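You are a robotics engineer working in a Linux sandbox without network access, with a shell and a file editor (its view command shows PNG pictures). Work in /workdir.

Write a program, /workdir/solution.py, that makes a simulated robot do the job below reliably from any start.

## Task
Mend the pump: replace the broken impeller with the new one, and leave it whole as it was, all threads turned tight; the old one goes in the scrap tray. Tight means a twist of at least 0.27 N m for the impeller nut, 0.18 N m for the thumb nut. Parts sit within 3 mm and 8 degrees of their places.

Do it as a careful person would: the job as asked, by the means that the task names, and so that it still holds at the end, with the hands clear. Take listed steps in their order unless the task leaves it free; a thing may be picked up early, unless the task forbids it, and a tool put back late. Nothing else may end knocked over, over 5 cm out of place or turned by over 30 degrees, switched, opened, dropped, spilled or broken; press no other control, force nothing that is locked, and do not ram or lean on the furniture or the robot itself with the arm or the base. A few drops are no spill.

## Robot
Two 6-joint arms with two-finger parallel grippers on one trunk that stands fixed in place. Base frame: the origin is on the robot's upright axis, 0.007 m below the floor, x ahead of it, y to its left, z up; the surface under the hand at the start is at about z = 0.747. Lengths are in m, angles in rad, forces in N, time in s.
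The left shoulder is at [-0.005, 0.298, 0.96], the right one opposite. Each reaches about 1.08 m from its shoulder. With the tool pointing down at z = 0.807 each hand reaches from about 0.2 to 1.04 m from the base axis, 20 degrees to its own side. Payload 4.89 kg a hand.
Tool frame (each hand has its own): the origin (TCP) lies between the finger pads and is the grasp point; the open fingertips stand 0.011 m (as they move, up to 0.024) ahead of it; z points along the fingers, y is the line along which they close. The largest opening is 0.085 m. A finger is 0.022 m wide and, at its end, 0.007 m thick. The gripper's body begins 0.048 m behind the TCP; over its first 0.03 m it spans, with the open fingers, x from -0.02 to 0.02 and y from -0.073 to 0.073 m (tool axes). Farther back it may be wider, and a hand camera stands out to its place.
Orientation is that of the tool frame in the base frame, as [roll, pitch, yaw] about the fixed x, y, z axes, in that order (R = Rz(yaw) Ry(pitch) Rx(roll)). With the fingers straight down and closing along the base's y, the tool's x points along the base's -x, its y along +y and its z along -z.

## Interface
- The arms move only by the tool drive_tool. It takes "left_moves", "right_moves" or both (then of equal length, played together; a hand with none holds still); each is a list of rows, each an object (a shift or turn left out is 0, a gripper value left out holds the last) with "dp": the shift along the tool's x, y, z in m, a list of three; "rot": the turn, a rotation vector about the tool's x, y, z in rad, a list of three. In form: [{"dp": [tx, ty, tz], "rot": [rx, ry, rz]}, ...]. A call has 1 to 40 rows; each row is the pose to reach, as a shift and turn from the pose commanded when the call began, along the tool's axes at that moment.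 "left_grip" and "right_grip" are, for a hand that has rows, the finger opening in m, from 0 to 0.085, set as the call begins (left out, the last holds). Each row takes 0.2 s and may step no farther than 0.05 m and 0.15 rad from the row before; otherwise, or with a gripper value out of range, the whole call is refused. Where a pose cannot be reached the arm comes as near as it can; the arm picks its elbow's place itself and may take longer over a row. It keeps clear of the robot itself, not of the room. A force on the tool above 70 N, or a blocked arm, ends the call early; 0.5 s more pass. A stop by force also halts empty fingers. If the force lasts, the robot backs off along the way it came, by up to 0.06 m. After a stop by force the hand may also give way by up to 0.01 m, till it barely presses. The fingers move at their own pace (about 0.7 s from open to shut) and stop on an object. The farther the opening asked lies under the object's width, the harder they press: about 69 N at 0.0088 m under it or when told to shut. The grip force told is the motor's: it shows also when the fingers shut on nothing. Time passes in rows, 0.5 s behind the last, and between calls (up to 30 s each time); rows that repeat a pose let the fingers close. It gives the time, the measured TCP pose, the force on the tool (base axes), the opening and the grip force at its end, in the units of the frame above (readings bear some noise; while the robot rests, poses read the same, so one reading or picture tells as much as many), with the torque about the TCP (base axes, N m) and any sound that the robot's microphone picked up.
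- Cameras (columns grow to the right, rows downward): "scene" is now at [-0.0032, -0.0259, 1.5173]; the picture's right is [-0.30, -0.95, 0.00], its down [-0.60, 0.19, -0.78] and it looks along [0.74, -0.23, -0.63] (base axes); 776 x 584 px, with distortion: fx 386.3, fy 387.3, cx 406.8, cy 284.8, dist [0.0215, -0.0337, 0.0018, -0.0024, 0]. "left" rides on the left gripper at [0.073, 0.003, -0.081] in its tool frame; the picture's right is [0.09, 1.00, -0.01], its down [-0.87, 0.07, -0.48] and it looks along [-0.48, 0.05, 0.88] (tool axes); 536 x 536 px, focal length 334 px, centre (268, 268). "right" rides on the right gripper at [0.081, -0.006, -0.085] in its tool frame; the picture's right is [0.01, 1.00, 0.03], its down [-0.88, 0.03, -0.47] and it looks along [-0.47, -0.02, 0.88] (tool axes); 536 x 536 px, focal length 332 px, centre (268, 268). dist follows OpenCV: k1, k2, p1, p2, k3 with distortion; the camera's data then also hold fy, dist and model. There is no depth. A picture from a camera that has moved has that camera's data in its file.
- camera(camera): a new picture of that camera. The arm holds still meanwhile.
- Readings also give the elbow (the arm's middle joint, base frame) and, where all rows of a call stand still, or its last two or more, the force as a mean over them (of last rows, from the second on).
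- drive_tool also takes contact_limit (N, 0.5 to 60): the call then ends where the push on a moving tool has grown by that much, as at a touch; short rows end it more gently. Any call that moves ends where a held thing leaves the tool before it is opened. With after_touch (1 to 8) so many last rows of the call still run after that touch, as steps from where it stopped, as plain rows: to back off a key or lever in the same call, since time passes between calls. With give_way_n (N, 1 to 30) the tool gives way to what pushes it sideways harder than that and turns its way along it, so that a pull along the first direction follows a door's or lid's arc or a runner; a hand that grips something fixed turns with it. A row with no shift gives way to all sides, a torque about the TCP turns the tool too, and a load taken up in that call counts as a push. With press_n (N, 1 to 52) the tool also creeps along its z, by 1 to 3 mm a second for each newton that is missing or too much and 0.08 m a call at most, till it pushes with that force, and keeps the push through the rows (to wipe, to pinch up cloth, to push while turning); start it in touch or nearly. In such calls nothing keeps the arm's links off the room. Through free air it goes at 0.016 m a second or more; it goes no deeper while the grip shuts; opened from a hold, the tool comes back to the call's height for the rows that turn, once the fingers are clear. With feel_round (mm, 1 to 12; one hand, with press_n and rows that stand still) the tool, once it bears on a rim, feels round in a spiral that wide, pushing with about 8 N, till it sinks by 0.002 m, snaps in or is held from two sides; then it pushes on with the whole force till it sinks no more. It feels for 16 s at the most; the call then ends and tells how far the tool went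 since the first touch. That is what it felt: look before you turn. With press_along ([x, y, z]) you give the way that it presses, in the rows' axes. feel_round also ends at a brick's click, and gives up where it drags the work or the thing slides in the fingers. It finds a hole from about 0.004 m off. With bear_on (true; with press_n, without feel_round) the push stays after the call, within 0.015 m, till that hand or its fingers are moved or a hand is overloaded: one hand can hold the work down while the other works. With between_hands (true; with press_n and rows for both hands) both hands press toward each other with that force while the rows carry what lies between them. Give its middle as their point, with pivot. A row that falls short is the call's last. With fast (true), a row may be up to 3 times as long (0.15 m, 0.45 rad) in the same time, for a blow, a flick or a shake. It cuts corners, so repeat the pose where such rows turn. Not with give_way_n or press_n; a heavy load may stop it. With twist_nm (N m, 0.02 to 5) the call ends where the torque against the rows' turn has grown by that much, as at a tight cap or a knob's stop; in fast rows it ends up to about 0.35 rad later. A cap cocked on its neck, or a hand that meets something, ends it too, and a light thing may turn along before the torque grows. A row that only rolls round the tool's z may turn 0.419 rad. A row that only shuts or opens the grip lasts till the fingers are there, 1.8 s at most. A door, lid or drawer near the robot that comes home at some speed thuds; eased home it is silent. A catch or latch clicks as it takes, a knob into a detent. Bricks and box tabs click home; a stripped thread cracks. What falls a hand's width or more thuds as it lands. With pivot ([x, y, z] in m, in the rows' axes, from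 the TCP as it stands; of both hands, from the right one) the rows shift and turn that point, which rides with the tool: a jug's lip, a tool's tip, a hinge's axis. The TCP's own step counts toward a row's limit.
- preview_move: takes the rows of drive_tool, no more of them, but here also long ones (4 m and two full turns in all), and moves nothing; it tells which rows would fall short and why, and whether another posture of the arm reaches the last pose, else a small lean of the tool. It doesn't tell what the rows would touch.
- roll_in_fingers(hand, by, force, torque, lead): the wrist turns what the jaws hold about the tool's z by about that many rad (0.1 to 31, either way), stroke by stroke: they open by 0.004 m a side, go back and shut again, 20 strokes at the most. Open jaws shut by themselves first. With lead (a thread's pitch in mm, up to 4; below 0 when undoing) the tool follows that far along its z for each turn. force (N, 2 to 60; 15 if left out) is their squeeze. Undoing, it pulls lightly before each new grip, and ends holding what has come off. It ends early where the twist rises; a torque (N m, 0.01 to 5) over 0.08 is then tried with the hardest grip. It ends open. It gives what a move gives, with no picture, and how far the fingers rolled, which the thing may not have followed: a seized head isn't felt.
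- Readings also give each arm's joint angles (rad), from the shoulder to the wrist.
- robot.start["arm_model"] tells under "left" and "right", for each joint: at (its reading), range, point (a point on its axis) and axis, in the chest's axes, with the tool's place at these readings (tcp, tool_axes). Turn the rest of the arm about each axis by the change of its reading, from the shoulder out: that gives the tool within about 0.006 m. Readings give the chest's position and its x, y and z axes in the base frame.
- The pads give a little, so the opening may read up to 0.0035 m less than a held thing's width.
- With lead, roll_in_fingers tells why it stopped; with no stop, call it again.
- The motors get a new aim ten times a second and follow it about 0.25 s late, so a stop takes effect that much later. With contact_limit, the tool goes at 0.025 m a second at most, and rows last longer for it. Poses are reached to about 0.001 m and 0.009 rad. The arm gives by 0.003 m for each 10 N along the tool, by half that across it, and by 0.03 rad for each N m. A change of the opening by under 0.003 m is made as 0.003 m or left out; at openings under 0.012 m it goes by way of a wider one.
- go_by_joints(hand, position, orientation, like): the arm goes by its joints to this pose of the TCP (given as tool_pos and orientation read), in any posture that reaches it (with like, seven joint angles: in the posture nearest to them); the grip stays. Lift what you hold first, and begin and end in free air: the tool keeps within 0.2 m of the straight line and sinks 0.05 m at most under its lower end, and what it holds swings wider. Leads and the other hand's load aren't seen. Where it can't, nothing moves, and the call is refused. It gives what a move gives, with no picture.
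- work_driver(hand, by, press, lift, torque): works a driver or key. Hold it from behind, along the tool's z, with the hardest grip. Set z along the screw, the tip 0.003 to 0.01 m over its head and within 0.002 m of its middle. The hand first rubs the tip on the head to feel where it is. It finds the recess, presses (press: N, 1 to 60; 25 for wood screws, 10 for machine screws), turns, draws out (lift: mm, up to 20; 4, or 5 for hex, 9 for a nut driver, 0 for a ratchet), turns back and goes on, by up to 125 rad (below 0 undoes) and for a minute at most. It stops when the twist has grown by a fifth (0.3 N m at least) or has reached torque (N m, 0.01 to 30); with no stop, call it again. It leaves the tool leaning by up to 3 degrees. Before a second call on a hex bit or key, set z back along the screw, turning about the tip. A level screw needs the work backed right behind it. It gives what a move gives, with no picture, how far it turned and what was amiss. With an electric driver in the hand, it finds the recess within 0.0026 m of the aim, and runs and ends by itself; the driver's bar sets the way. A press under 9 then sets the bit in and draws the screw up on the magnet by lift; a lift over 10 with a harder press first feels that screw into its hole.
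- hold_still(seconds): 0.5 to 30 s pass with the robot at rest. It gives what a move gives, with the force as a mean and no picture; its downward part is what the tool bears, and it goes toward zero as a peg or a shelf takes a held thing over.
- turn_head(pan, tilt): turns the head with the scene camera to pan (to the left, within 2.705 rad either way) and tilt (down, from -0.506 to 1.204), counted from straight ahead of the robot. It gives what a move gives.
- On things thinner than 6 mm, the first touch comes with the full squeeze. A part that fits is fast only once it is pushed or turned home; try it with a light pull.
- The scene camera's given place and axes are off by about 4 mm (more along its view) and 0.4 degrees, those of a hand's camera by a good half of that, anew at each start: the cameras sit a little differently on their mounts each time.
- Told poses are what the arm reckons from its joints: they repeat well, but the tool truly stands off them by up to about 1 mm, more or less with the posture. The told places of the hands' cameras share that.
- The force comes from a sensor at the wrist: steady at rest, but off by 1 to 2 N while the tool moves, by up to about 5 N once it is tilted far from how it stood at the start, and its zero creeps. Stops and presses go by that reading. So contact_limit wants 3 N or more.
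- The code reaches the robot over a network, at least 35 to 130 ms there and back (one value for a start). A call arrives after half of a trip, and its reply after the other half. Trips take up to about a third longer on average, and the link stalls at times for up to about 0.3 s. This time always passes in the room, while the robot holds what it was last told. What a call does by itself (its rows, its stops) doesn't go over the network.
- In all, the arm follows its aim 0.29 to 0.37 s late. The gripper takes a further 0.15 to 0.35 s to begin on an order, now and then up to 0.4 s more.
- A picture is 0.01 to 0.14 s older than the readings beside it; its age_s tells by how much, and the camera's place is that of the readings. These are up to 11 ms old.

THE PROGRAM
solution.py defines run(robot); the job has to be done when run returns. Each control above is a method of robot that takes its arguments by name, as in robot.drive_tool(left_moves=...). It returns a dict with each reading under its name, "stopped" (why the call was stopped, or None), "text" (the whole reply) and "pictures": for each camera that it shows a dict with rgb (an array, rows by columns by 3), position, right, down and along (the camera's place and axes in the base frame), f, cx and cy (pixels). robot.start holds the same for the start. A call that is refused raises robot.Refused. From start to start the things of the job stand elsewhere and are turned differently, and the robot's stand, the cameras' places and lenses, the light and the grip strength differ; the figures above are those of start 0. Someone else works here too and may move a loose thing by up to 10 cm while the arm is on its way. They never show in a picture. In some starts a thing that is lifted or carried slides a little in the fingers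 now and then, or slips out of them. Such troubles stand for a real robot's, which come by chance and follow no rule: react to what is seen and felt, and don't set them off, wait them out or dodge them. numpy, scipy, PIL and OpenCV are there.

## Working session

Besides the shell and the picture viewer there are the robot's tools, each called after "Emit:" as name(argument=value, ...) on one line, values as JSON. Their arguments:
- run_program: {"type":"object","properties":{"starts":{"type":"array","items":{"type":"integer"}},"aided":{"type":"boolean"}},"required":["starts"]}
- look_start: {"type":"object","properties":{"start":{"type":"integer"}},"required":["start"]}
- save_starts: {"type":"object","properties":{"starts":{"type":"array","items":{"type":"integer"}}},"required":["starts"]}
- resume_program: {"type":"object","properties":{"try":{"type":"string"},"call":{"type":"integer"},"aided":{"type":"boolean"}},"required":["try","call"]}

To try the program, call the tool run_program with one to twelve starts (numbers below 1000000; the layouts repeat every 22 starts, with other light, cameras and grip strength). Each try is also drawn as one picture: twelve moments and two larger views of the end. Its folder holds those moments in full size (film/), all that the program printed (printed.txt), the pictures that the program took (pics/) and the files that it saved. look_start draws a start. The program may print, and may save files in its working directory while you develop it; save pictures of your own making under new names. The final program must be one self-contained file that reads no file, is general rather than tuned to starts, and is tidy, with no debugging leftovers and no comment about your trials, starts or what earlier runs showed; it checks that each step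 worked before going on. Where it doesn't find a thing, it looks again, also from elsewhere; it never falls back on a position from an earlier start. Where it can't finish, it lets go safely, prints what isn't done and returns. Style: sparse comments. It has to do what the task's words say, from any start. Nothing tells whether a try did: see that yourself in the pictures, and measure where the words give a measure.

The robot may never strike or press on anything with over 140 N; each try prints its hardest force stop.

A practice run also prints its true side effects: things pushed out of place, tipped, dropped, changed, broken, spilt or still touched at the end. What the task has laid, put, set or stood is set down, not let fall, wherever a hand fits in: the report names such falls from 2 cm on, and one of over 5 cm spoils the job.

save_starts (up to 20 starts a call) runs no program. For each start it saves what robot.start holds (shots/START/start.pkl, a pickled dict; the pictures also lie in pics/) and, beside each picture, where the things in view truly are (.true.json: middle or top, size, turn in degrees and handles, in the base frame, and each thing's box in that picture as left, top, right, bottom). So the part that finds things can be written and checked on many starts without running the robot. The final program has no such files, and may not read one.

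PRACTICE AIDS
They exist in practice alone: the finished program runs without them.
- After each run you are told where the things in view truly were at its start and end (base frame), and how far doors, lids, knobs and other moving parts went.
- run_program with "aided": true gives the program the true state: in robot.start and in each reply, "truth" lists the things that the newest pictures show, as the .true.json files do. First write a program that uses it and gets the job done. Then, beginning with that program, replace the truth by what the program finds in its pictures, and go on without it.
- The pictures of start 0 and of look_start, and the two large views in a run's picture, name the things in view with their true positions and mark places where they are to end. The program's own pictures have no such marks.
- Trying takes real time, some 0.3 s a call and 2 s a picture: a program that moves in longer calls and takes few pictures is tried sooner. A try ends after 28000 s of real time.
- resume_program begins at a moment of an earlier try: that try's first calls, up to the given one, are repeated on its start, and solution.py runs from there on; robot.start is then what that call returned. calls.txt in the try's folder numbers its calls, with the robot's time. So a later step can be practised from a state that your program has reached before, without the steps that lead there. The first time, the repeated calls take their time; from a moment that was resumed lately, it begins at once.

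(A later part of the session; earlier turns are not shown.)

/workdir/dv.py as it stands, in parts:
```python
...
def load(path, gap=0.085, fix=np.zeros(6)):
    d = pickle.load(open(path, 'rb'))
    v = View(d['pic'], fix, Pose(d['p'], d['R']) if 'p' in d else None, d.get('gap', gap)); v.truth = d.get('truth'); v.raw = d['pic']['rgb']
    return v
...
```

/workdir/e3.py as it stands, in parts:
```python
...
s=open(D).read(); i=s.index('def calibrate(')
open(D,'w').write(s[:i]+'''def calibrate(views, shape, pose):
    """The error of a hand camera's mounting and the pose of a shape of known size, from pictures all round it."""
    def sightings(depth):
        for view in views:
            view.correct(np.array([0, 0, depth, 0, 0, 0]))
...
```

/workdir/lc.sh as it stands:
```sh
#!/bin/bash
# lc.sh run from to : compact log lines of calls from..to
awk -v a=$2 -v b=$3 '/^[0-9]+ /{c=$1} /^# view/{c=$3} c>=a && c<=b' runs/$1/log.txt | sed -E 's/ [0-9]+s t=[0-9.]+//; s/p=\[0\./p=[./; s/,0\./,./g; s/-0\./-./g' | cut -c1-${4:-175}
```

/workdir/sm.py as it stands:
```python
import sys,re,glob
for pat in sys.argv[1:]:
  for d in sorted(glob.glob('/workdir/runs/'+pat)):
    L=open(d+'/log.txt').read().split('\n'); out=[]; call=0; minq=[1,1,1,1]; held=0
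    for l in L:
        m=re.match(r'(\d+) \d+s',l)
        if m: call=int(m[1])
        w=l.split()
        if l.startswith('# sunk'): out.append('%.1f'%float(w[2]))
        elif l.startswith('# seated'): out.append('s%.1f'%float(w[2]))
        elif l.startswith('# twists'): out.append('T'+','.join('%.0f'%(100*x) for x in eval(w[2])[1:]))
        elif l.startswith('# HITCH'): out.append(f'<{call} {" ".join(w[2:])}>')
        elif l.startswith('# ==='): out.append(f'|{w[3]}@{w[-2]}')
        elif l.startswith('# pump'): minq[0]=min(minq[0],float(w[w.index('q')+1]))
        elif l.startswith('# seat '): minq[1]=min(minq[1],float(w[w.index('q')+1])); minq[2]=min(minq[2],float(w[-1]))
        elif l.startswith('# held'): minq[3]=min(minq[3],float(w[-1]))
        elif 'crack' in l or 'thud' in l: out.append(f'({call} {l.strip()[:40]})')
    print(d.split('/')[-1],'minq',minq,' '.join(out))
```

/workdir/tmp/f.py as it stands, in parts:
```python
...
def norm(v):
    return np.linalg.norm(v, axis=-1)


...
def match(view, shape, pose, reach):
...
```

Emit:
run_program(starts=[44,45,46,47,48,49,42,43,60,61,62,63], aided=true)

```text
start 44: the program ran to its end; ended at 1253 s after 669 calls; force stops 0; side effects: none; picture: runs/027_start44/film.png
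truly, at the start (base frame, m): spare sump pump middle [0.795, -0.295, 0.826], turned -104.0 degrees; new impeller middle [0.74, -0.519, 0.758], turned -9.0 degrees; intake cover middle [0.785, -0.293, 0.886], turned -104.0 degrees; thumb nut middle [0.8, -0.233, 0.896], turned 110.0 degrees; thumb nut middle [0.77, -0.353, 0.894], turned -104.0 degrees; scrap top [0.921, -0.007, 0.751], turned -109.0 degrees
truly, at the end (base frame, m): spare sump pump middle [0.791, -0.298, 0.826], turned -104.0 degrees; new impeller middle [0.782, -0.296, 0.88], turned -114.0 degrees; intake cover middle [0.782, -0.296, 0.886], turned -104.0 degrees; thumb nut middle [0.797, -0.235, 0.894], turned 58.0 degrees; thumb nut middle [0.767, -0.356, 0.894], turned -162.0 degrees; broken impeller middle [0.922, -0.006, 0.762], turned -53.0 degrees; scrap top [0.921, -0.007, 0.751], turned -109.0 degrees
The pump is mended.

start 45: the program ran to its end; ended at 1180 s after 578 calls; force stops 0; side effects: sp old impeller on the floor; picture: runs/027_start45/film.png
truly, at the start (base frame, m): spare sump pump middle [0.83, -0.08, 0.813], turned -105.0 degrees; new impeller middle [0.751, -0.353, 0.745], turned 6.0 degrees; intake cover middle [0.82, -0.077, 0.873], turned -105.0 degrees; thumb nut middle [0.837, -0.017, 0.882], turned 135.0 degrees; thumb nut middle [0.804, -0.137, 0.882], turned -105.0 degrees; scrap top [0.795, 0.139, 0.738], turned -68.0 degrees; sump pump leaflet middle [0.99, -0.362, 0.864], turned -96.0 degrees
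truly, at the end (base frame, m): spare sump pump middle [0.801, -0.079, 0.813], turned -106.0 degrees; shaft seal middle [0.791, -0.076, 0.853], turned -106.0 degrees; new impeller middle [0.751, -0.353, 0.745], turned 6.0 degrees; impeller washer middle [0.636, -0.023, 0.736], turned -68.0 degrees; intake cover middle [0.604, -0.209, 0.761], turned -110.0 degrees; impeller nut middle [0.512, -0.153, 0.74], turned -121.0 degrees; thumb nut middle [0.581, -0.077, 0.743], turned 171.0 degrees; thumb nut middle [0.506, -0.078, 0.743], turned -89.0 degrees; scrap top [0.795, 0.139, 0.738], turned -68.0 degrees
Hitch: the broken impeller slipped out of the fingers.
Hitch: the broken impeller slipped out of the fingers.
Hitch: the broken impeller is nowhere to be seen.
Hitch: the broken impeller is nowhere to be seen.
Hitch: the broken impeller is nowhere to be seen.
Not done: put the broken impeller in the scrap tray; fit the new impeller; fit the washer; fit the impeller nut; fit the cover; fit the thumb nut; fit the thumb nut; leave the pump where it stood.

start 46: the program ran to its end; ended at 1324 s after 708 calls; force stops 0; side effects: none; picture: runs/027_start46/film.png
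truly, at the start (base frame, m): spare sump pump middle [0.743, 0.101, 0.809], turned -86.0 degrees; new impeller middle [0.79, -0.145, 0.742], turned 96.0 degrees; intake cover middle [0.733, 0.1, 0.867], turned -86.0 degrees; thumb nut middle [0.729, 0.161, 0.875], turned -86.0 degrees; thumb nut middle [0.737, 0.04, 0.875], turned -86.0 degrees; scrap top [0.773, 0.405, 0.735], turned -108.0 degrees; scrap tray middle [0.773, 0.405, 0.744], turned -108.0 degrees
truly, at the end (base frame, m): spare sump pump middle [0.743, 0.102, 0.809], turned -87.0 degrees; intake cover middle [0.734, 0.101, 0.867], turned -87.0 degrees; impeller nut middle [0.733, 0.101, 0.881], turned -18.0 degrees; thumb nut middle [0.73, 0.162, 0.875], turned -83.0 degrees; thumb nut middle [0.737, 0.041, 0.875], turned -74.0 degrees; broken impeller middle [0.775, 0.404, 0.746], turned -14.0 degrees; scrap top [0.773, 0.405, 0.735], turned -108.0 degrees
The pump is mended.

start 47: the program ran to its end; ended at 1325 s after 757 calls; force stops 0; side effects: none; picture: runs/027_start47/film.png
truly, at the start (base frame, m): spare sump pump middle [0.824, -0.017, 0.809], turned -88.0 degrees; new impeller middle [0.874, -0.232, 0.744], turned 106.0 degrees; intake cover middle [0.815, -0.017, 0.866], turned -88.0 degrees; thumb nut middle [0.812, 0.042, 0.875], turned -153.0 degrees; thumb nut middle [0.817, -0.077, 0.874], turned -88.0 degrees; scrap top [0.859, 0.27, 0.738], turned -94.0 degrees; scrap tray middle [0.859, 0.27, 0.747], turned -94.0 degrees
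truly, at the end (base frame, m): spare sump pump middle [0.825, -0.018, 0.809], turned -89.0 degrees; intake cover middle [0.815, -0.018, 0.866], turned -89.0 degrees; thumb nut middle [0.814, 0.042, 0.874], turned 6.0 degrees; thumb nut middle [0.816, -0.077, 0.874], turned 70.0 degrees; broken impeller middle [0.86, 0.271, 0.748], turned -50.0 degrees; scrap top [0.859, 0.27, 0.738], turned -94.0 degrees
Hitch: the fingers missed the new impeller.
The pump is mended.

start 48: the program ran to its end; ended at 1220 s after 660 calls; force stops 0; side effects: none; picture: runs/027_start48/film.png
truly, at the start (base frame, m): spare sump pump middle [0.72, -0.238, 0.812], turned -102.0 degrees; new impeller middle [0.71, -0.455, 0.749], turned 166.0 degrees; intake cover middle [0.711, -0.236, 0.867], turned -102.0 degrees; impeller nut middle [0.711, -0.236, 0.881], turned 48.0 degrees; thumb nut middle [0.723, -0.18, 0.876], turned -169.0 degrees; thumb nut middle [0.699, -0.292, 0.875], turned -102.0 degrees; scrap top [0.825, -0.015, 0.742], turned -133.0 degrees
truly, at the end (base frame, m): spare sump pump middle [0.72, -0.239, 0.812], turned -104.0 degrees; new impeller middle [0.711, -0.237, 0.862], turned 63.0 degrees; intake cover middle [0.711, -0.237, 0.867], turned -105.0 degrees; thumb nut middle [0.725, -0.181, 0.875], turned -10.0 degrees; thumb nut middle [0.697, -0.293, 0.875], turned 40.0 degrees; broken impeller middle [0.827, -0.015, 0.753], turned -48.0 degrees; scrap top [0.826, -0.015, 0.742], turned -133.0 degrees
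The pump is mended.

start 49: the program ran to its end; ended at 1331 s after 708 calls; force stops 0; side effects: none; picture: runs/027_start49/film.png
truly, at the start (base frame, m): spare sump pump middle [0.779, -0.019, 0.817], turned -88.0 degrees; new impeller middle [0.787, -0.249, 0.753], turned 6.0 degrees; intake cover middle [0.769, -0.019, 0.874], turned -88.0 degrees; impeller nut middle [0.769, -0.019, 0.888], turned 23.0 degrees; thumb nut middle [0.767, 0.04, 0.882], turned 151.0 degrees; thumb nut middle [0.771, -0.078, 0.882], turned -88.0 degrees; scrap top [0.813, 0.284, 0.746], turned -106.0 degrees
truly, at the end (base frame, m): spare sump pump middle [0.78, -0.019, 0.817], turned -89.0 degrees; intake cover middle [0.77, -0.019, 0.874], turned -89.0 degrees; thumb nut middle [0.769, 0.039, 0.882], turned 109.0 degrees; thumb nut middle [0.771, -0.078, 0.882], turned -106.0 degrees; broken impeller middle [0.815, 0.284, 0.757], turned -51.0 degrees; scrap top [0.813, 0.284, 0.746], turned -106.0 degrees
Hitch: the washer has slid in the fingers.
The pump is mended.

start 42: the program ran to its end; ended at 245 s after 137 calls; force stops 0; side effects: none; picture: runs/027_start42/film.png
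truly, at the start (base frame, m): spare sump pump middle [0.909, -0.24, 0.821], turned -114.0 degrees; new impeller middle [0.848, -0.508, 0.753], turned -179.0 degrees; intake cover middle [0.9, -0.236, 0.88], turned -114.0 degrees; thumb nut middle [0.925, -0.18, 0.888], turned 51.0 degrees; thumb nut middle [0.875, -0.292, 0.888], turned -114.0 degrees; scrap top [0.89, -0.007, 0.746], turned -102.0 degrees
truly, at the end (base frame, m): spare sump pump middle [0.858, -0.252, 0.821], turned -114.0 degrees; new impeller middle [0.848, -0.508, 0.753], turned -179.0 degrees; intake cover middle [0.849, -0.248, 0.88], turned -114.0 degrees; thumb nut middle [0.874, -0.192, 0.888], turned 46.0 degrees; thumb nut middle [0.824, -0.304, 0.888], turned -114.0 degrees; scrap top [0.89, -0.007, 0.746], turned -102.0 degrees
Hitch: the left arm fell short.
Hitch: the left arm fell short.
Hitch: the left arm fell short.
Hitch: the left arm fell short.
Hitch: the left arm fell short.
Not done: take off the thumb nut; take off the thumb nut; take off the cover; take off the impeller nut; take off the washer; put the broken impeller in the scrap tray; fit the new impeller; fit the washer; fit the impeller nut; fit the cover; fit the thumb nut; fit the thumb nut; leave the pump where it stood.

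start 43: the program ran to its end; ended at 1289 s after 673 calls; force stops 0; side effects: none; picture: runs/027_start43/film.png
truly, at the start (base frame, m): spare sump pump middle [0.858, 0.022, 0.809], turned -88.0 degrees; new impeller middle [0.891, -0.199, 0.741], turned -117.0 degrees; intake cover middle [0.848, 0.022, 0.868], turned -88.0 degrees; impeller nut middle [0.848, 0.022, 0.883], turned -88.0 degrees; thumb nut middle [0.846, 0.084, 0.877], turned 96.0 degrees; thumb nut middle [0.851, -0.04, 0.877], turned 160.0 degrees; scrap top [0.883, 0.32, 0.734], turned -84.0 degrees
truly, at the end (base frame, m): spare sump pump middle [0.86, 0.025, 0.809], turned -86.0 degrees; intake cover middle [0.85, 0.024, 0.868], turned -86.0 degrees; impeller nut middle [0.851, 0.024, 0.883], turned -98.0 degrees; thumb nut middle [0.847, 0.086, 0.877], turned -68.0 degrees; thumb nut middle [0.854, -0.038, 0.877], turned 11.0 degrees; broken impeller middle [0.884, 0.319, 0.745], turned -12.0 degrees; scrap top [0.883, 0.32, 0.734], turned -84.0 degrees
The pump is mended.

start 60: the program ran to its end; ended at 1205 s after 647 calls; force stops 0; side effects: none; picture: runs/027_start60/film.png
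truly, at the start (base frame, m): spare sump pump middle [0.717, 0.077, 0.82], turned -81.0 degrees; new impeller middle [0.754, -0.149, 0.754], turned 10.0 degrees; intake cover middle [0.707, 0.076, 0.877], turned -81.0 degrees; impeller nut middle [0.707, 0.076, 0.891], turned -81.0 degrees; thumb nut middle [0.698, 0.135, 0.887], turned -130.0 degrees; thumb nut middle [0.716, 0.016, 0.887], turned -12.0 degrees; scrap top [0.707, 0.303, 0.747], turned -87.0 degrees; scrap tray middle [0.707, 0.303, 0.756], turned -87.0 degrees
truly, at the end (base frame, m): spare sump pump middle [0.717, 0.078, 0.82], turned -82.0 degrees; intake cover middle [0.708, 0.077, 0.877], turned -82.0 degrees; impeller nut middle [0.707, 0.077, 0.891], turned 70.0 degrees; thumb nut middle [0.699, 0.136, 0.886], turned 46.0 degrees; thumb nut middle [0.716, 0.017, 0.886], turned 152.0 degrees; broken impeller middle [0.709, 0.303, 0.758], turned -7.0 degrees; scrap top [0.707, 0.303, 0.747], turned -87.0 degrees
The pump is mended.

start 61: the program ran to its end; ended at 1346 s after 724 calls; force stops 0; side effects: none; picture: runs/027_start61/film.png
truly, at the start (base frame, m): spare sump pump middle [0.739, -0.17, 0.824], turned -100.0 degrees; new impeller middle [0.733, -0.346, 0.759], turned -11.0 degrees; intake cover middle [0.73, -0.169, 0.881], turned -100.0 degrees; impeller nut middle [0.73, -0.169, 0.895], turned -100.0 degrees; thumb nut middle [0.741, -0.11, 0.889], turned -100.0 degrees; thumb nut middle [0.719, -0.227, 0.89], turned 39.0 degrees; scrap top [0.804, 0.147, 0.752], turned -100.0 degrees; sump pump leaflet middle [0.972, -0.46, 0.871], turned -90.0 degrees; scrap tray middle [0.804, 0.147, 0.761], turned -100.0 degrees
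truly, at the end (base frame, m): spare sump pump middle [0.74, -0.171, 0.824], turned -101.0 degrees; intake cover middle [0.731, -0.169, 0.881], turned -101.0 degrees; thumb nut middle [0.743, -0.111, 0.889], turned 149.0 degrees; thumb nut middle [0.719, -0.227, 0.889], turned -25.0 degrees; broken impeller middle [0.804, 0.146, 0.763], turned -13.0 degrees; scrap top [0.804, 0.147, 0.752], turned -100.0 degrees
Hitch: the fingers missed the broken impeller.
Hitch: the broken impeller slipped out of the fingers.
The pump is mended.

start 62: the program ran to its end; ended at 1182 s after 667 calls; force stops 0; side effects: none; picture: runs/027_start62/film.png
truly, at the start (base frame, m): spare sump pump middle [0.715, -0.058, 0.814], turned -85.0 degrees; new impeller middle [0.753, -0.286, 0.749], turned 4.0 degrees; intake cover middle [0.706, -0.059, 0.871], turned -85.0 degrees; impeller nut middle [0.706, -0.059, 0.885], turned 44.0 degrees; thumb nut middle [0.701, 0.0, 0.88], turned -133.0 degrees; thumb nut middle [0.711, -0.118, 0.88], turned 180.0 degrees; scrap top [0.735, 0.186, 0.743], turned -69.0 degrees; scrap tray middle [0.735, 0.186, 0.752], turned -69.0 degrees
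truly, at the end (base frame, m): spare sump pump middle [0.718, -0.058, 0.814], turned -85.0 degrees; intake cover middle [0.709, -0.059, 0.871], turned -85.0 degrees; thumb nut middle [0.703, 0.0, 0.879], turned 6.0 degrees; thumb nut middle [0.714, -0.118, 0.879], turned 11.0 degrees; broken impeller middle [0.737, 0.189, 0.753], turned -44.0 degrees; scrap top [0.735, 0.186, 0.743], turned -69.0 degrees
Hitch: the fingers missed the washer.
The pump is mended.

start 63: the program ran to its end; ended at 1583 s after 865 calls; force stops 0; side effects: none; picture: runs/027_start63/film.png
truly, at the start (base frame, m): spare sump pump middle [0.788, 0.045, 0.825], turned -76.0 degrees; new impeller middle [0.849, -0.192, 0.76], turned 24.0 degrees; intake cover middle [0.779, 0.043, 0.883], turned -76.0 degrees; thumb nut middle [0.765, 0.101, 0.891], turned -76.0 degrees; thumb nut middle [0.793, -0.015, 0.892], turned 91.0 degrees; scrap top [0.771, 0.337, 0.754], turned -100.0 degrees; scrap tray middle [0.771, 0.337, 0.763], turned -100.0 degrees
truly, at the end (base frame, m): spare sump pump middle [0.788, 0.045, 0.825], turned -75.0 degrees; intake cover middle [0.778, 0.043, 0.883], turned -75.0 degrees; impeller nut middle [0.779, 0.042, 0.896], turned -95.0 degrees; thumb nut middle [0.764, 0.1, 0.891], turned 102.0 degrees; thumb nut middle [0.794, -0.015, 0.891], turned -23.0 degrees; broken impeller middle [0.772, 0.336, 0.764], turned 1.0 degrees; scrap top [0.771, 0.337, 0.754], turned -100.0 degrees
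Hitch: the cover slipped out of the fingers.
Hitch: the pump does not show clearly.
Hitch: the pump does not show clearly.
Hitch: the washer slipped out of the fingers.
Hitch: the washer slipped out of the fingers.
The pump is mended.
```

```bash
cd /workdir; cp -r src src_027; python3 sm.py '027_*' | sed -E 's/ \|[0-9]+@[0-9]+//g; s/minq \[[^]]*\]//; s/T[-0-9,]*,([0-9]+,[0-9]+)/T\1/g; s/slipped out of the fingers/slip/g; s/027_start//' | cut -c1-330; echo; ./lc.sh 027_start42 57 64 330 | grep -v '^#' | grep -A2 steadied | head -8; python3 dr.py 027_start45 x | cut -c1-700
```

```text
42  <62 the left arm fell short> <78 the left arm fell short> <95 the left arm fell short> <114 the left arm fell short> <130 the left arm fell short>
43  11.1 s-0.2 11.3 s0.2 4.8 T50,50 11.5 s0.3 4.1 T33,40 4.0 T29,32
44  5.7 5.3 11.7 s-0.2 11.1 s-0.1 4.0 T49,46 11.1 s1.0 3.3 T37,32 3.7 T34,31
45  (299 > heard: thud) <299 the broken impeller slip> (355 > heard: thud) <355 the broken impeller slip> <426 the broken impeller is nowhere to be seen> <501 the broken impeller is nowhere to be seen> <576 the broken impeller is nowhere to be seen>
46  10.5 s0.3 10.7 s0.3 4.7 T56,56 11.1 s0.8 -0.2 -0.8 0.2 -0.8 -0.2 -1.1 -0.5 -0.2 -1.1 -1.2 0.2 3.4 T31,37 3.4 T41,40
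47  <334 the fingers missed the new impeller> 10.5 s0.4 10.9 s0.1 5.1 T48,47 10.8 s0.3 0.5 -0.7 -0.1 0.2 0.5 -0.4 -0.3 0.2 -1.2 -0.9 -0.9 -0.3 3.6 T30,36 0.4 -0.3 0.5 3.6 T30,32
48  11.2 s0.2 11.4 s-0.3 3.8 T50,55 10.6 s0.3 3.9 T30,30 4.1 T40,42
49  10.8 s-0.3 <366 the washer has slid in the fingers> 11.5 s-0.1 4.2 T44,50 11.2 s0.3 4.6 T30,33 4.3 T34,32
60  11.0 s0.3 10.5 s0.2 4.8 T46,45 10.7 s0.1 3.0 T31,30 3.0 T33,39
61  <282 the fingers missed the broken impeller> (302 > heard: thud) <302 the broken impeller slip> 10.7 s0.3 11.4 s-0.0 4.4 T47,45 10.7 s0.4 4.4 T34,34 0.3 -0.2 0.3 4.3 T47,54
62  2.4 2.6 10.4 s-0.1 <356 the fingers missed the washer> 10.8 s-0.2 3.6 T44,51 10.9 s0.3 0.2 -0.2 0.1 3.8 T30,37 3.9 T35,29
63  <163 the cover slip> <189 the pump does not show clearly> <217 the pump does not show clearly> 10.4 s-0.1 (428 > heard: thud) <428 the washer slip> (464 > heard: thud) <464 the washer slip> 10.7 s0.3 3.5 T45,54 10.7 s0.5 4.0 T30,37 2.9 T33,44

60 __enter__.steadied.go l p=[.8549,.0147,.9346] e=[-686,964,174] z=[-332,-756] roll=1.81 F=[0.4,-.9,2.3] Tz=-.05 g=0.0403 gf=0.0
      > left hand out of reach, approached as far as the arm can: row 20 (row 20: joint 3 at its end (1 is at the shoulder); short by 0.01 m and 0.017 rad)
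      > left joints allow a turn about the tool's z of: [1.222, -4.887]
--
62 __enter__.steadied.go l p=[.8566,.0117,.934] e=[-669,934,168] z=[-326,-756] roll=1.81 F=[0.6,-.5,2.7] Tz=-.07 g=0.0403 gf=0.1
      > left hand out of reach, approached as far as the arm can: row 1 (row 1: joint 3 at its end (1 is at the shoulder); short by 0.017 m and 0.052 rad)
      > left joints allow a turn about the tool's z of: [1.222, -4.887]
== 027_start45
 292[0,93,222|0,1,3] thud299 <299 the broken impeller slipped out of the fingers> 314[134,85,126|133,3,12] 319[134,82,114|133,1,18] way(2.9,1.1,-0.12,-0.12) 339[135,88,117|133,2,16] 343[135,77,84|133,2,16] way(1.3,-1.5,0.50,-1.00) thud355 <355 the broken impeller slipped out of the fingers> 368[0,6,0|180,1148,741] 372[47,42,0|180,1551,738] 379[151,42,0] 387[92,36,0] 391[76,34,0] 399[63,39,0] 405[84,30,0] 410[79,21,0] 414[170,42,0] 418[122,38,0] 422[62,56,0] 427[106,37,0] <427 the broken impeller is nowhere to be seen> 439[0,7,0] 443[145,48,0] 450[72,30,0] 454[43,32,0] 462[104,40,0] 466[92,38,0] 474[92,45,0] 480[82,29,0] 485[84,43,0] 489[127,46,0] 493[95,50,0] 497[58,62,0] 502[107,48,0] <502 
```

```bash
cd /workdir && ./lc.sh 027_start45 349 355 150 | grep -v '^#'; echo; for s in 46 47 61 62 44; do grep -E '^# (held|sunk|pump)' runs/027_start$s/log.txt | awk '/^# pump/{p=$0} /^# held/{if(n>2)print h, n, last, "\n   " hp; h=$0; hp=p; n=0} /^# sunk/{n++; last=$4} END{if(n>2)print h,n,last, "\n   " hp}' | sed 's/0\.000/0/g' | cut -c1-170; done; echo; ./lc.sh 027_start63 158 166 150; grep -E '^# (pump|seek|seat|  cand|HITCH|view)' runs/027_start63/log.txt | awk '/view/{c=$3;next} c>160 && c<260 {print c,$0}' | cut -c1-120
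```

```text
349 pick.clasp.go l p=[.5429,-.0018,.7718] e=[-4,-5,2] z=[42,-480] roll=1.09 F=[-.9,.8,1.2] Tz=0.07 g=0.0683 gf=0.0
      > left joints allow a turn about the tool's z of: [1.92, -4.014]
350 clasp.grip.work l p=[.5428,-.0018,.7719] e=[-3,-2,2] z=[42,-480] roll=1.09 F=[-.7,1.0,1.6] Tz=0.04 g=0.0545 gf=37.1
      > left joints allow a turn about the tool's z of: [1.92, -4.014]
351 move_into_open.pick.go l p=[.5413,.0221,.7915] e=[4,-2,-2] z=[42,-480] roll=1.14 F=[-.4,.4,.4] Tz=0.02 g=0.0536 gf=33.0
      > left joints allow a turn about the tool's z of: [1.92, -4.189]
353 set_down.travel.go l p=[.5412,.0222,.9717] e=[1,0,4] z=[42,-480] roll=1.14 F=[-.5,.9,.2] Tz=0.01 g=0.0536 gf=32.5
      > left joints allow a turn about the tool's z of: [1.92, -4.189]
354 set_down.travel.go l p=[.4999,-.1709,.9714] e=[3,4,0] z=[-108,-776] roll=-1.50 F=[-.4,2.0,-.3] Tz=0.08 g=0.0536 gf=32.6
      > left joints allow a turn about the tool's z of: [4.538, -1.571]
355 set_down.travel.go l p=[.49,-.2195,.9711] e=[0,0,0] z=[-145,-830] roll=-2.20 F=[-.6,2.0,-.6] Tz=0.1 g=0.0504 gf=0.0
      > left joints allow a turn about the tool's z of: [5.236, -.873]
      > heard: thud
      > stopped in row 5 (left hand): the held thing left the tool; the commanded pose is now the measured one

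# held thumb nut [0.292,-0,32.6] seen [1.17,-0.065,0.003] 0 q 0.947 12 [-1.13,1.13,0] 
   # pump [736.1,101.6,732.0] 3.69 moved [0.644,-0.413,0] q 0.702 [[-0.205,0.040],[0.169,0.055]]
# held thumb nut [0.046,0,32.8] seen [0.378,-0.049,0] -0 q 0.936 13 [-1.60,0,0] 
   # pump [787.0,-27.5,732.7] 1.54 moved [0.065,0.274,0] q 0.711 [[0.089,-0.092],[0.044,0.089]]
# held thumb nut [0.241,-0,32.1] seen [-0.190,-0.151,0] -0 q 0.974 4 [-0.400,-0.693,0] 
   # pump [786.5,-27.4,732.7] 1.48 moved [-0.339,0.479,0] q 0.710 [[0.294,-0.017],[-0.283,0.158]]
# held thumb nut [0.213,-0,33.0] seen [-0.066,-0.114,-0] -0 q 0.904 4 [-0.400,-0.693,0] 
   # pump [727.5,-171.3,748.5] -10.7 moved [0.239,0.658,0] q 0.733 [[0.059,0.136],[0.106,-0.246]]
# held new impeller [0.001,0,37.3] seen [-0.331,0.420,0] 0 q 0.725 3 [-0.400,0.693,0] 
   # pump [707.5,-57.8,739.0] 6.98 moved [0.030,0.237,0] q 0.759 [[-0.144,0.083],[0.219,-0.260]]
# held thumb nut [-0.314,0,32.9] seen [0.494,-0.071,0.002] -0 q 0.943 4 [-0.400,-0.693,0] 
   # pump [708.3,-57.9,739.0] 6.52 moved [0.016,-0.030,0] q 0.714 [[-0.153,0.128],[0.113,-0.050]]
# held new impeller [0.066,0,38.7] seen [-0.860,0.391,-0] 0 q 0.736 3 [-0.400,0.693,0] 
   # pump [784.7,-291.9,746.3] -13.5 moved [0.050,-0.129,0] q 0.783 [[-0.303,0.145],[0.139,-0.116]]

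158 take_off.clasp.go l p=[.7778,.0427,.9374] e=[3,-8,8] z=[-1,-1] roll=-.49 F=[-.2,1.0,-.3] Tz=-.01 g=0.0525 gf=0.0
      > left joints allow a turn about the tool's z of: [3.491, -2.443]
159 clasp.settle.go l p=[.7777,.0438,.9365] e=[2,3,-1] z=[-1,-2] roll=-.49 F=[-.2,1.0,.0] Tz=0.01 g=0.0525 gf=0.1
      > left joints allow a turn about the tool's z of: [3.491, -2.443]
160 clasp.settle.go l p=[.7775,.0435,.9364] e=[0,0,-2] z=[-1,-1] roll=-.49 F=[-.1,1.0,-.3] Tz=0.01 g=0.0525 gf=0.2
      > left joints allow a turn about the tool's z of: [3.491, -2.443]
161 take_off.clasp.go l p=[.7773,.0436,.9153] e=[-2,1,0] z=[-1,-1] roll=-.49 F=[0.1,.9,-.2] Tz=0.01 g=0.0525 gf=0.1
      > left joints allow a turn about the tool's z of: [3.491, -2.443]
162 clasp.grip.work l p=[.7772,.0436,.9156] e=[-2,1,3] z=[7,1] roll=-.49 F=[0.5,.9,-.1] Tz=-.01 g=0.0399 gf=63.5
      > left joints allow a turn about the tool's z of: [3.491, -2.443]
163 remove.take_off.go l p=[.7773,.0437,.9603] e=[-1,2,0] z=[0,-2] roll=-.49 F=[0.2,.9,-1.2] Tz=-.03 g=0.0318 gf=0.0
      > left joints allow a turn about the tool's z of: [3.491, -2.443]
      > stopped in row 12 (left hand): the held thing left the tool; the commanded pose is now the measured one
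# HITCH the cover slipped out of the fingers
165 inspect_pump.travel.go l p=[.7774,.0434,.9585] e=[-1,-1,4] z=[-1,-1] roll=0.50 F=[0.2,.9,-1.0] Tz=0.01 g=0.0623 gf=0.1
      > left joints allow a turn about the tool's z of: [2.443, -3.491]
166 inspect_pump.roll_to.work l p=[.7773,.043,.9582] e=[-2,-4,-1] z=[-2,1] roll=2.59 F=[0.0,.8,-.5] Tz=-.02 g=0.0623 gf=0.0
      > left joints allow a turn about the tool's z of: [0.349, -5.585]
169 # pump [776.3,42.5,749.6] 12.8 moved [-1.22,-0.992,0.000] q 0.444 [[0.916,1.29],[-2.86,-3.50]]
171 # seek [777.9,43.3,749.6] 0.470
176 # pump [779.8,48.2,749.6] 8.16 moved [1.89,4.82,0.000] q 0.369 [[2.51,3.44],[-8.41,-11.7]]
178 # seek [778.3,43.1,749.6] 0.489
183 # pump [776.9,43.3,749.6] 13.6 moved [-1.44,0.170,0.000] q 0.460 [[-0.193,0.434],[-0.347,-0.864]]
185 # seek [769.0,41.6,749.6] 0.472
190 # pump [777.6,43.5,749.6] 14.1 moved [8.56,1.93,0.000] q 0.508 [[-0.838,-0.190],[0.900,0.253]]
190 # HITCH the pump does not show clearly
195 # pump [776.9,43.3,749.6] 13.5 moved [-0.689,-0.170,0.000] q 0.486 [[0.012,0.426],[-0.739,-2.02]]
197 # seek [778.2,43.3,749.6] 0.474
202 # pump [778.5,47.0,749.6] 5.06 moved [0.326,3.75,0.000] q 0.379 [[0.853,5.12],[-4.12,-11.5]]
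204 # seek [778.2,43.2,749.6] 0.568
209 # pump [780.8,41.4,749.6] 17.8 moved [2.64,-1.72,0.000] q 0.415 [[4.54,-3.17],[-2.88,1.98]]
211 # seek [777.9,43.1,749.6] 0.574
216 # pump [777.7,43.6,749.6] 13.9 moved [-0.182,0.490,0.000] q 0.489 [[-0.394,0.034],[0.497,-0.125]]
218 # seek [776.1,43.2,749.6] 0.500
218 # HITCH the pump does not show clearly
223 # pump [777.8,43.7,749.6] 14.2 moved [1.62,0.462,0.000] q 0.509 [[0.019,-0.347],[0.340,0.254]]
223 # seat cover rise 0.000 q 0.711 col 0.989 0.931
242 # pump [777.4,43.4,749.6] 13.9 moved [-0.400,-0.220,0.000] q 0.840 [[0.297,-0.052],[-0.287,0.011]]
242 # seat impeller nut rise 1.000 q 0.875 col 1.000 0.683
```

```bash
cd /workdir && cat > t19.py <<'E'
import glob,re,pickle,numpy as np
from scipy.optimize import minimize
D=[]
for d in sorted(glob.glob('runs/02[2467]*')):
    if '022_start28' in d: continue
    cur=None
    for l in open(d+'/log.txt'):
        if l.startswith('# view'): c=int(l.split()[2]); side=l.split()[3]
        m=re.match(r'# held (.*?) (\[.*?\]) seen (\[.*?\])',l)
        if m:
            R=pickle.load(open(f'{d}/v{c:04d}.pkl','rb'))['R']; cur=dict(k=m[1],s=np.array(eval(m[3]))[:2],R=R[:2,:2],P=[],side=side,run=d); D.append(cur)
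        if l.startswith('# sunk') and cur:
            w=l.split(); cur['P'].append((np.array(eval(w[3]))[:2],float(w[2])>(2 if 'nut' in cur['k'] else 8)))
D=[x for x in D if x['P']]
g=np.stack(np.meshgrid(*[np.arange(-3,3.01,.1)]*2),-1).reshape(-1,2)
def nll(x,S):
    wx,wy,bx,by,sx,sy,rho=x; t=0
    for e in S:
        mu=e['s']*[wx,wy]+[bx,by]; p=np.exp(-.5*(((g-mu)/[sx,sy])**2).sum(1)); p/=p.sum()
        for o,ok in e['P']:
            q=1/(1+np.exp((np.linalg.norm(g+o@e['R'],axis=1)-rho)/.12)); p=p*(q if ok else 1-q)
        t-=np.log(p.sum()+1e-9)
    return t
for k in ('thumb nut','impeller nut','new impeller','washer','cover'):
    S=[x for x in D if x['k']==k]; s=np.array([x['s'] for x in S]); print(k,len(S),'probes',np.bincount([len(x['P']) for x in S])[1:],'seen',s.mean(0).round(2),s.std(0).round(2))
    if k in('thumb nut','new impeller'):
        r=minimize(nll,[.3,.3,0,0,.5,.5,.9],(S,),method='Nelder-Mead',options=dict(maxfev=900)); print('  ',r.x.round(2),round(r.fun,1))
for e in D:
    if e['k']=='thumb nut' and len(e['P'])>1: print(e['run'][5:],e['side'][0],len(e['P']),e['s'].round(1),(-e['P'][-1][0]@e['R']).round(1),end=' | ')
E
python3 t19.py; grep -h 'tray after' runs/027*/log.txt | awk '{printf "%s ",$NF}'; for a in "47 326 340" "61 275 292" "62 348 362"; do set -- $a; echo; ./lc.sh 027_start$1 $2 $3 140 | grep -E 'cand|clasp.grip'; done
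```

```text
thumb nut 42 probes [31  1  1  5  1  0  0  1  0  0  0  1  1] seen [-0.   -0.08] [0.39 0.21]
   [ 0.48  0.62  0.04 -0.09  0.51 -0.    0.69] 44.8
impeller nut 24 probes [24] seen [0.12 0.03] [0.42 0.26]
new impeller 29 probes [25  0  4] seen [-0.23  0.2 ] [0.5  0.27]
   [ 0.57  0.4  -0.03  0.03  0.42 -0.    0.9 ] 11.5
washer 23 probes [21  0  1  0  0  1] seen [0.09 0.15] [0.54 0.29]
cover 21 probes [21] seen [-0.05  0.07] [0.23 0.17]
022_start27 r 4 [-0.1 -0.3] [ 0.4 -0.7] | 022_start37 l 3 [-0.1 -0.1] [0.7 0.4] | 024_start29 r 5 [ 0.1 -0.1] [ 0.8 -0.1] | 024_start35 r 2 [-0.4 -0.2] [-0.8 -0.1] | 024_start35 r 4 [-0.4 -0.3] [ 0.4 -0.7] | 024_start36 r 8 [-0.4  0.1] [0. 0.] | 027_start46 l 12 [ 1.2 -0.1] [1.5 0.6] | 027_start47 r 13 [ 0.4 -0. ] [1.6 0.2] | 027_start47 r 4 [-0.2 -0.2] [ 0.4 -0.7] | 027_start61 r 4 [-0.1 -0.1] [ 0.3 -0.7] | 027_start62 r 4 [ 0.5 -0.1] [ 0.5 -0.6] | 0.948 0.894 0.961 0.969 0.947 0.921 0.948 0.978 0.932 0.944 
#   cand new impeller [[0,86,187],[0,85,185],[0,12,0]] [874.1,-232.1,732.6] [0.000,.000,1.000]
334 clasp.grip.work r p=[.8736,-.2312,.7706] e=[-2,5,2] z=[0,3] roll=0.85 F=[-.2,.6,.2] Tz=0.02 g=0.012 gf=0.1

#   cand broken impeller [[0,88,199],[0,88,196]] [493.5,-80.9,751.2] [0.000,.000,1.000]
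282 clasp.grip.work l p=[.4945,-.0809,.786] e=[-2,0,-1] z=[0,-1] roll=-.66 F=[0.2,-.7,.2] Tz=0.0 g=0.0123 gf=0.0
#   cand broken impeller [[0,87,162],[0,9,0]] [579.5,-99.6,750.8] [0.000,.000,1.000]

#   cand washer [[0,90,86],[0,90,86],[0,15,0],[0,68,0],[0,52,0]] [551.5,-8.94,739.3] [0.000,.000,1.000]
356 clasp.grip.work r p=[.5523,-.0085,.7633] e=[5,4,7] z=[0,0] roll=1.27 F=[0.9,.7,2.8] Tz=0.04 g=0.0169 gf=0.5/workdir/t19.py:19: RuntimeWarning: invalid value encountered in divide
  mu=e['s']*[wx,wy]+[bx,by]; p=np.exp(-.5*(((g-mu)/[sx,sy])**2).sum(1)); p/=p.sum()
```

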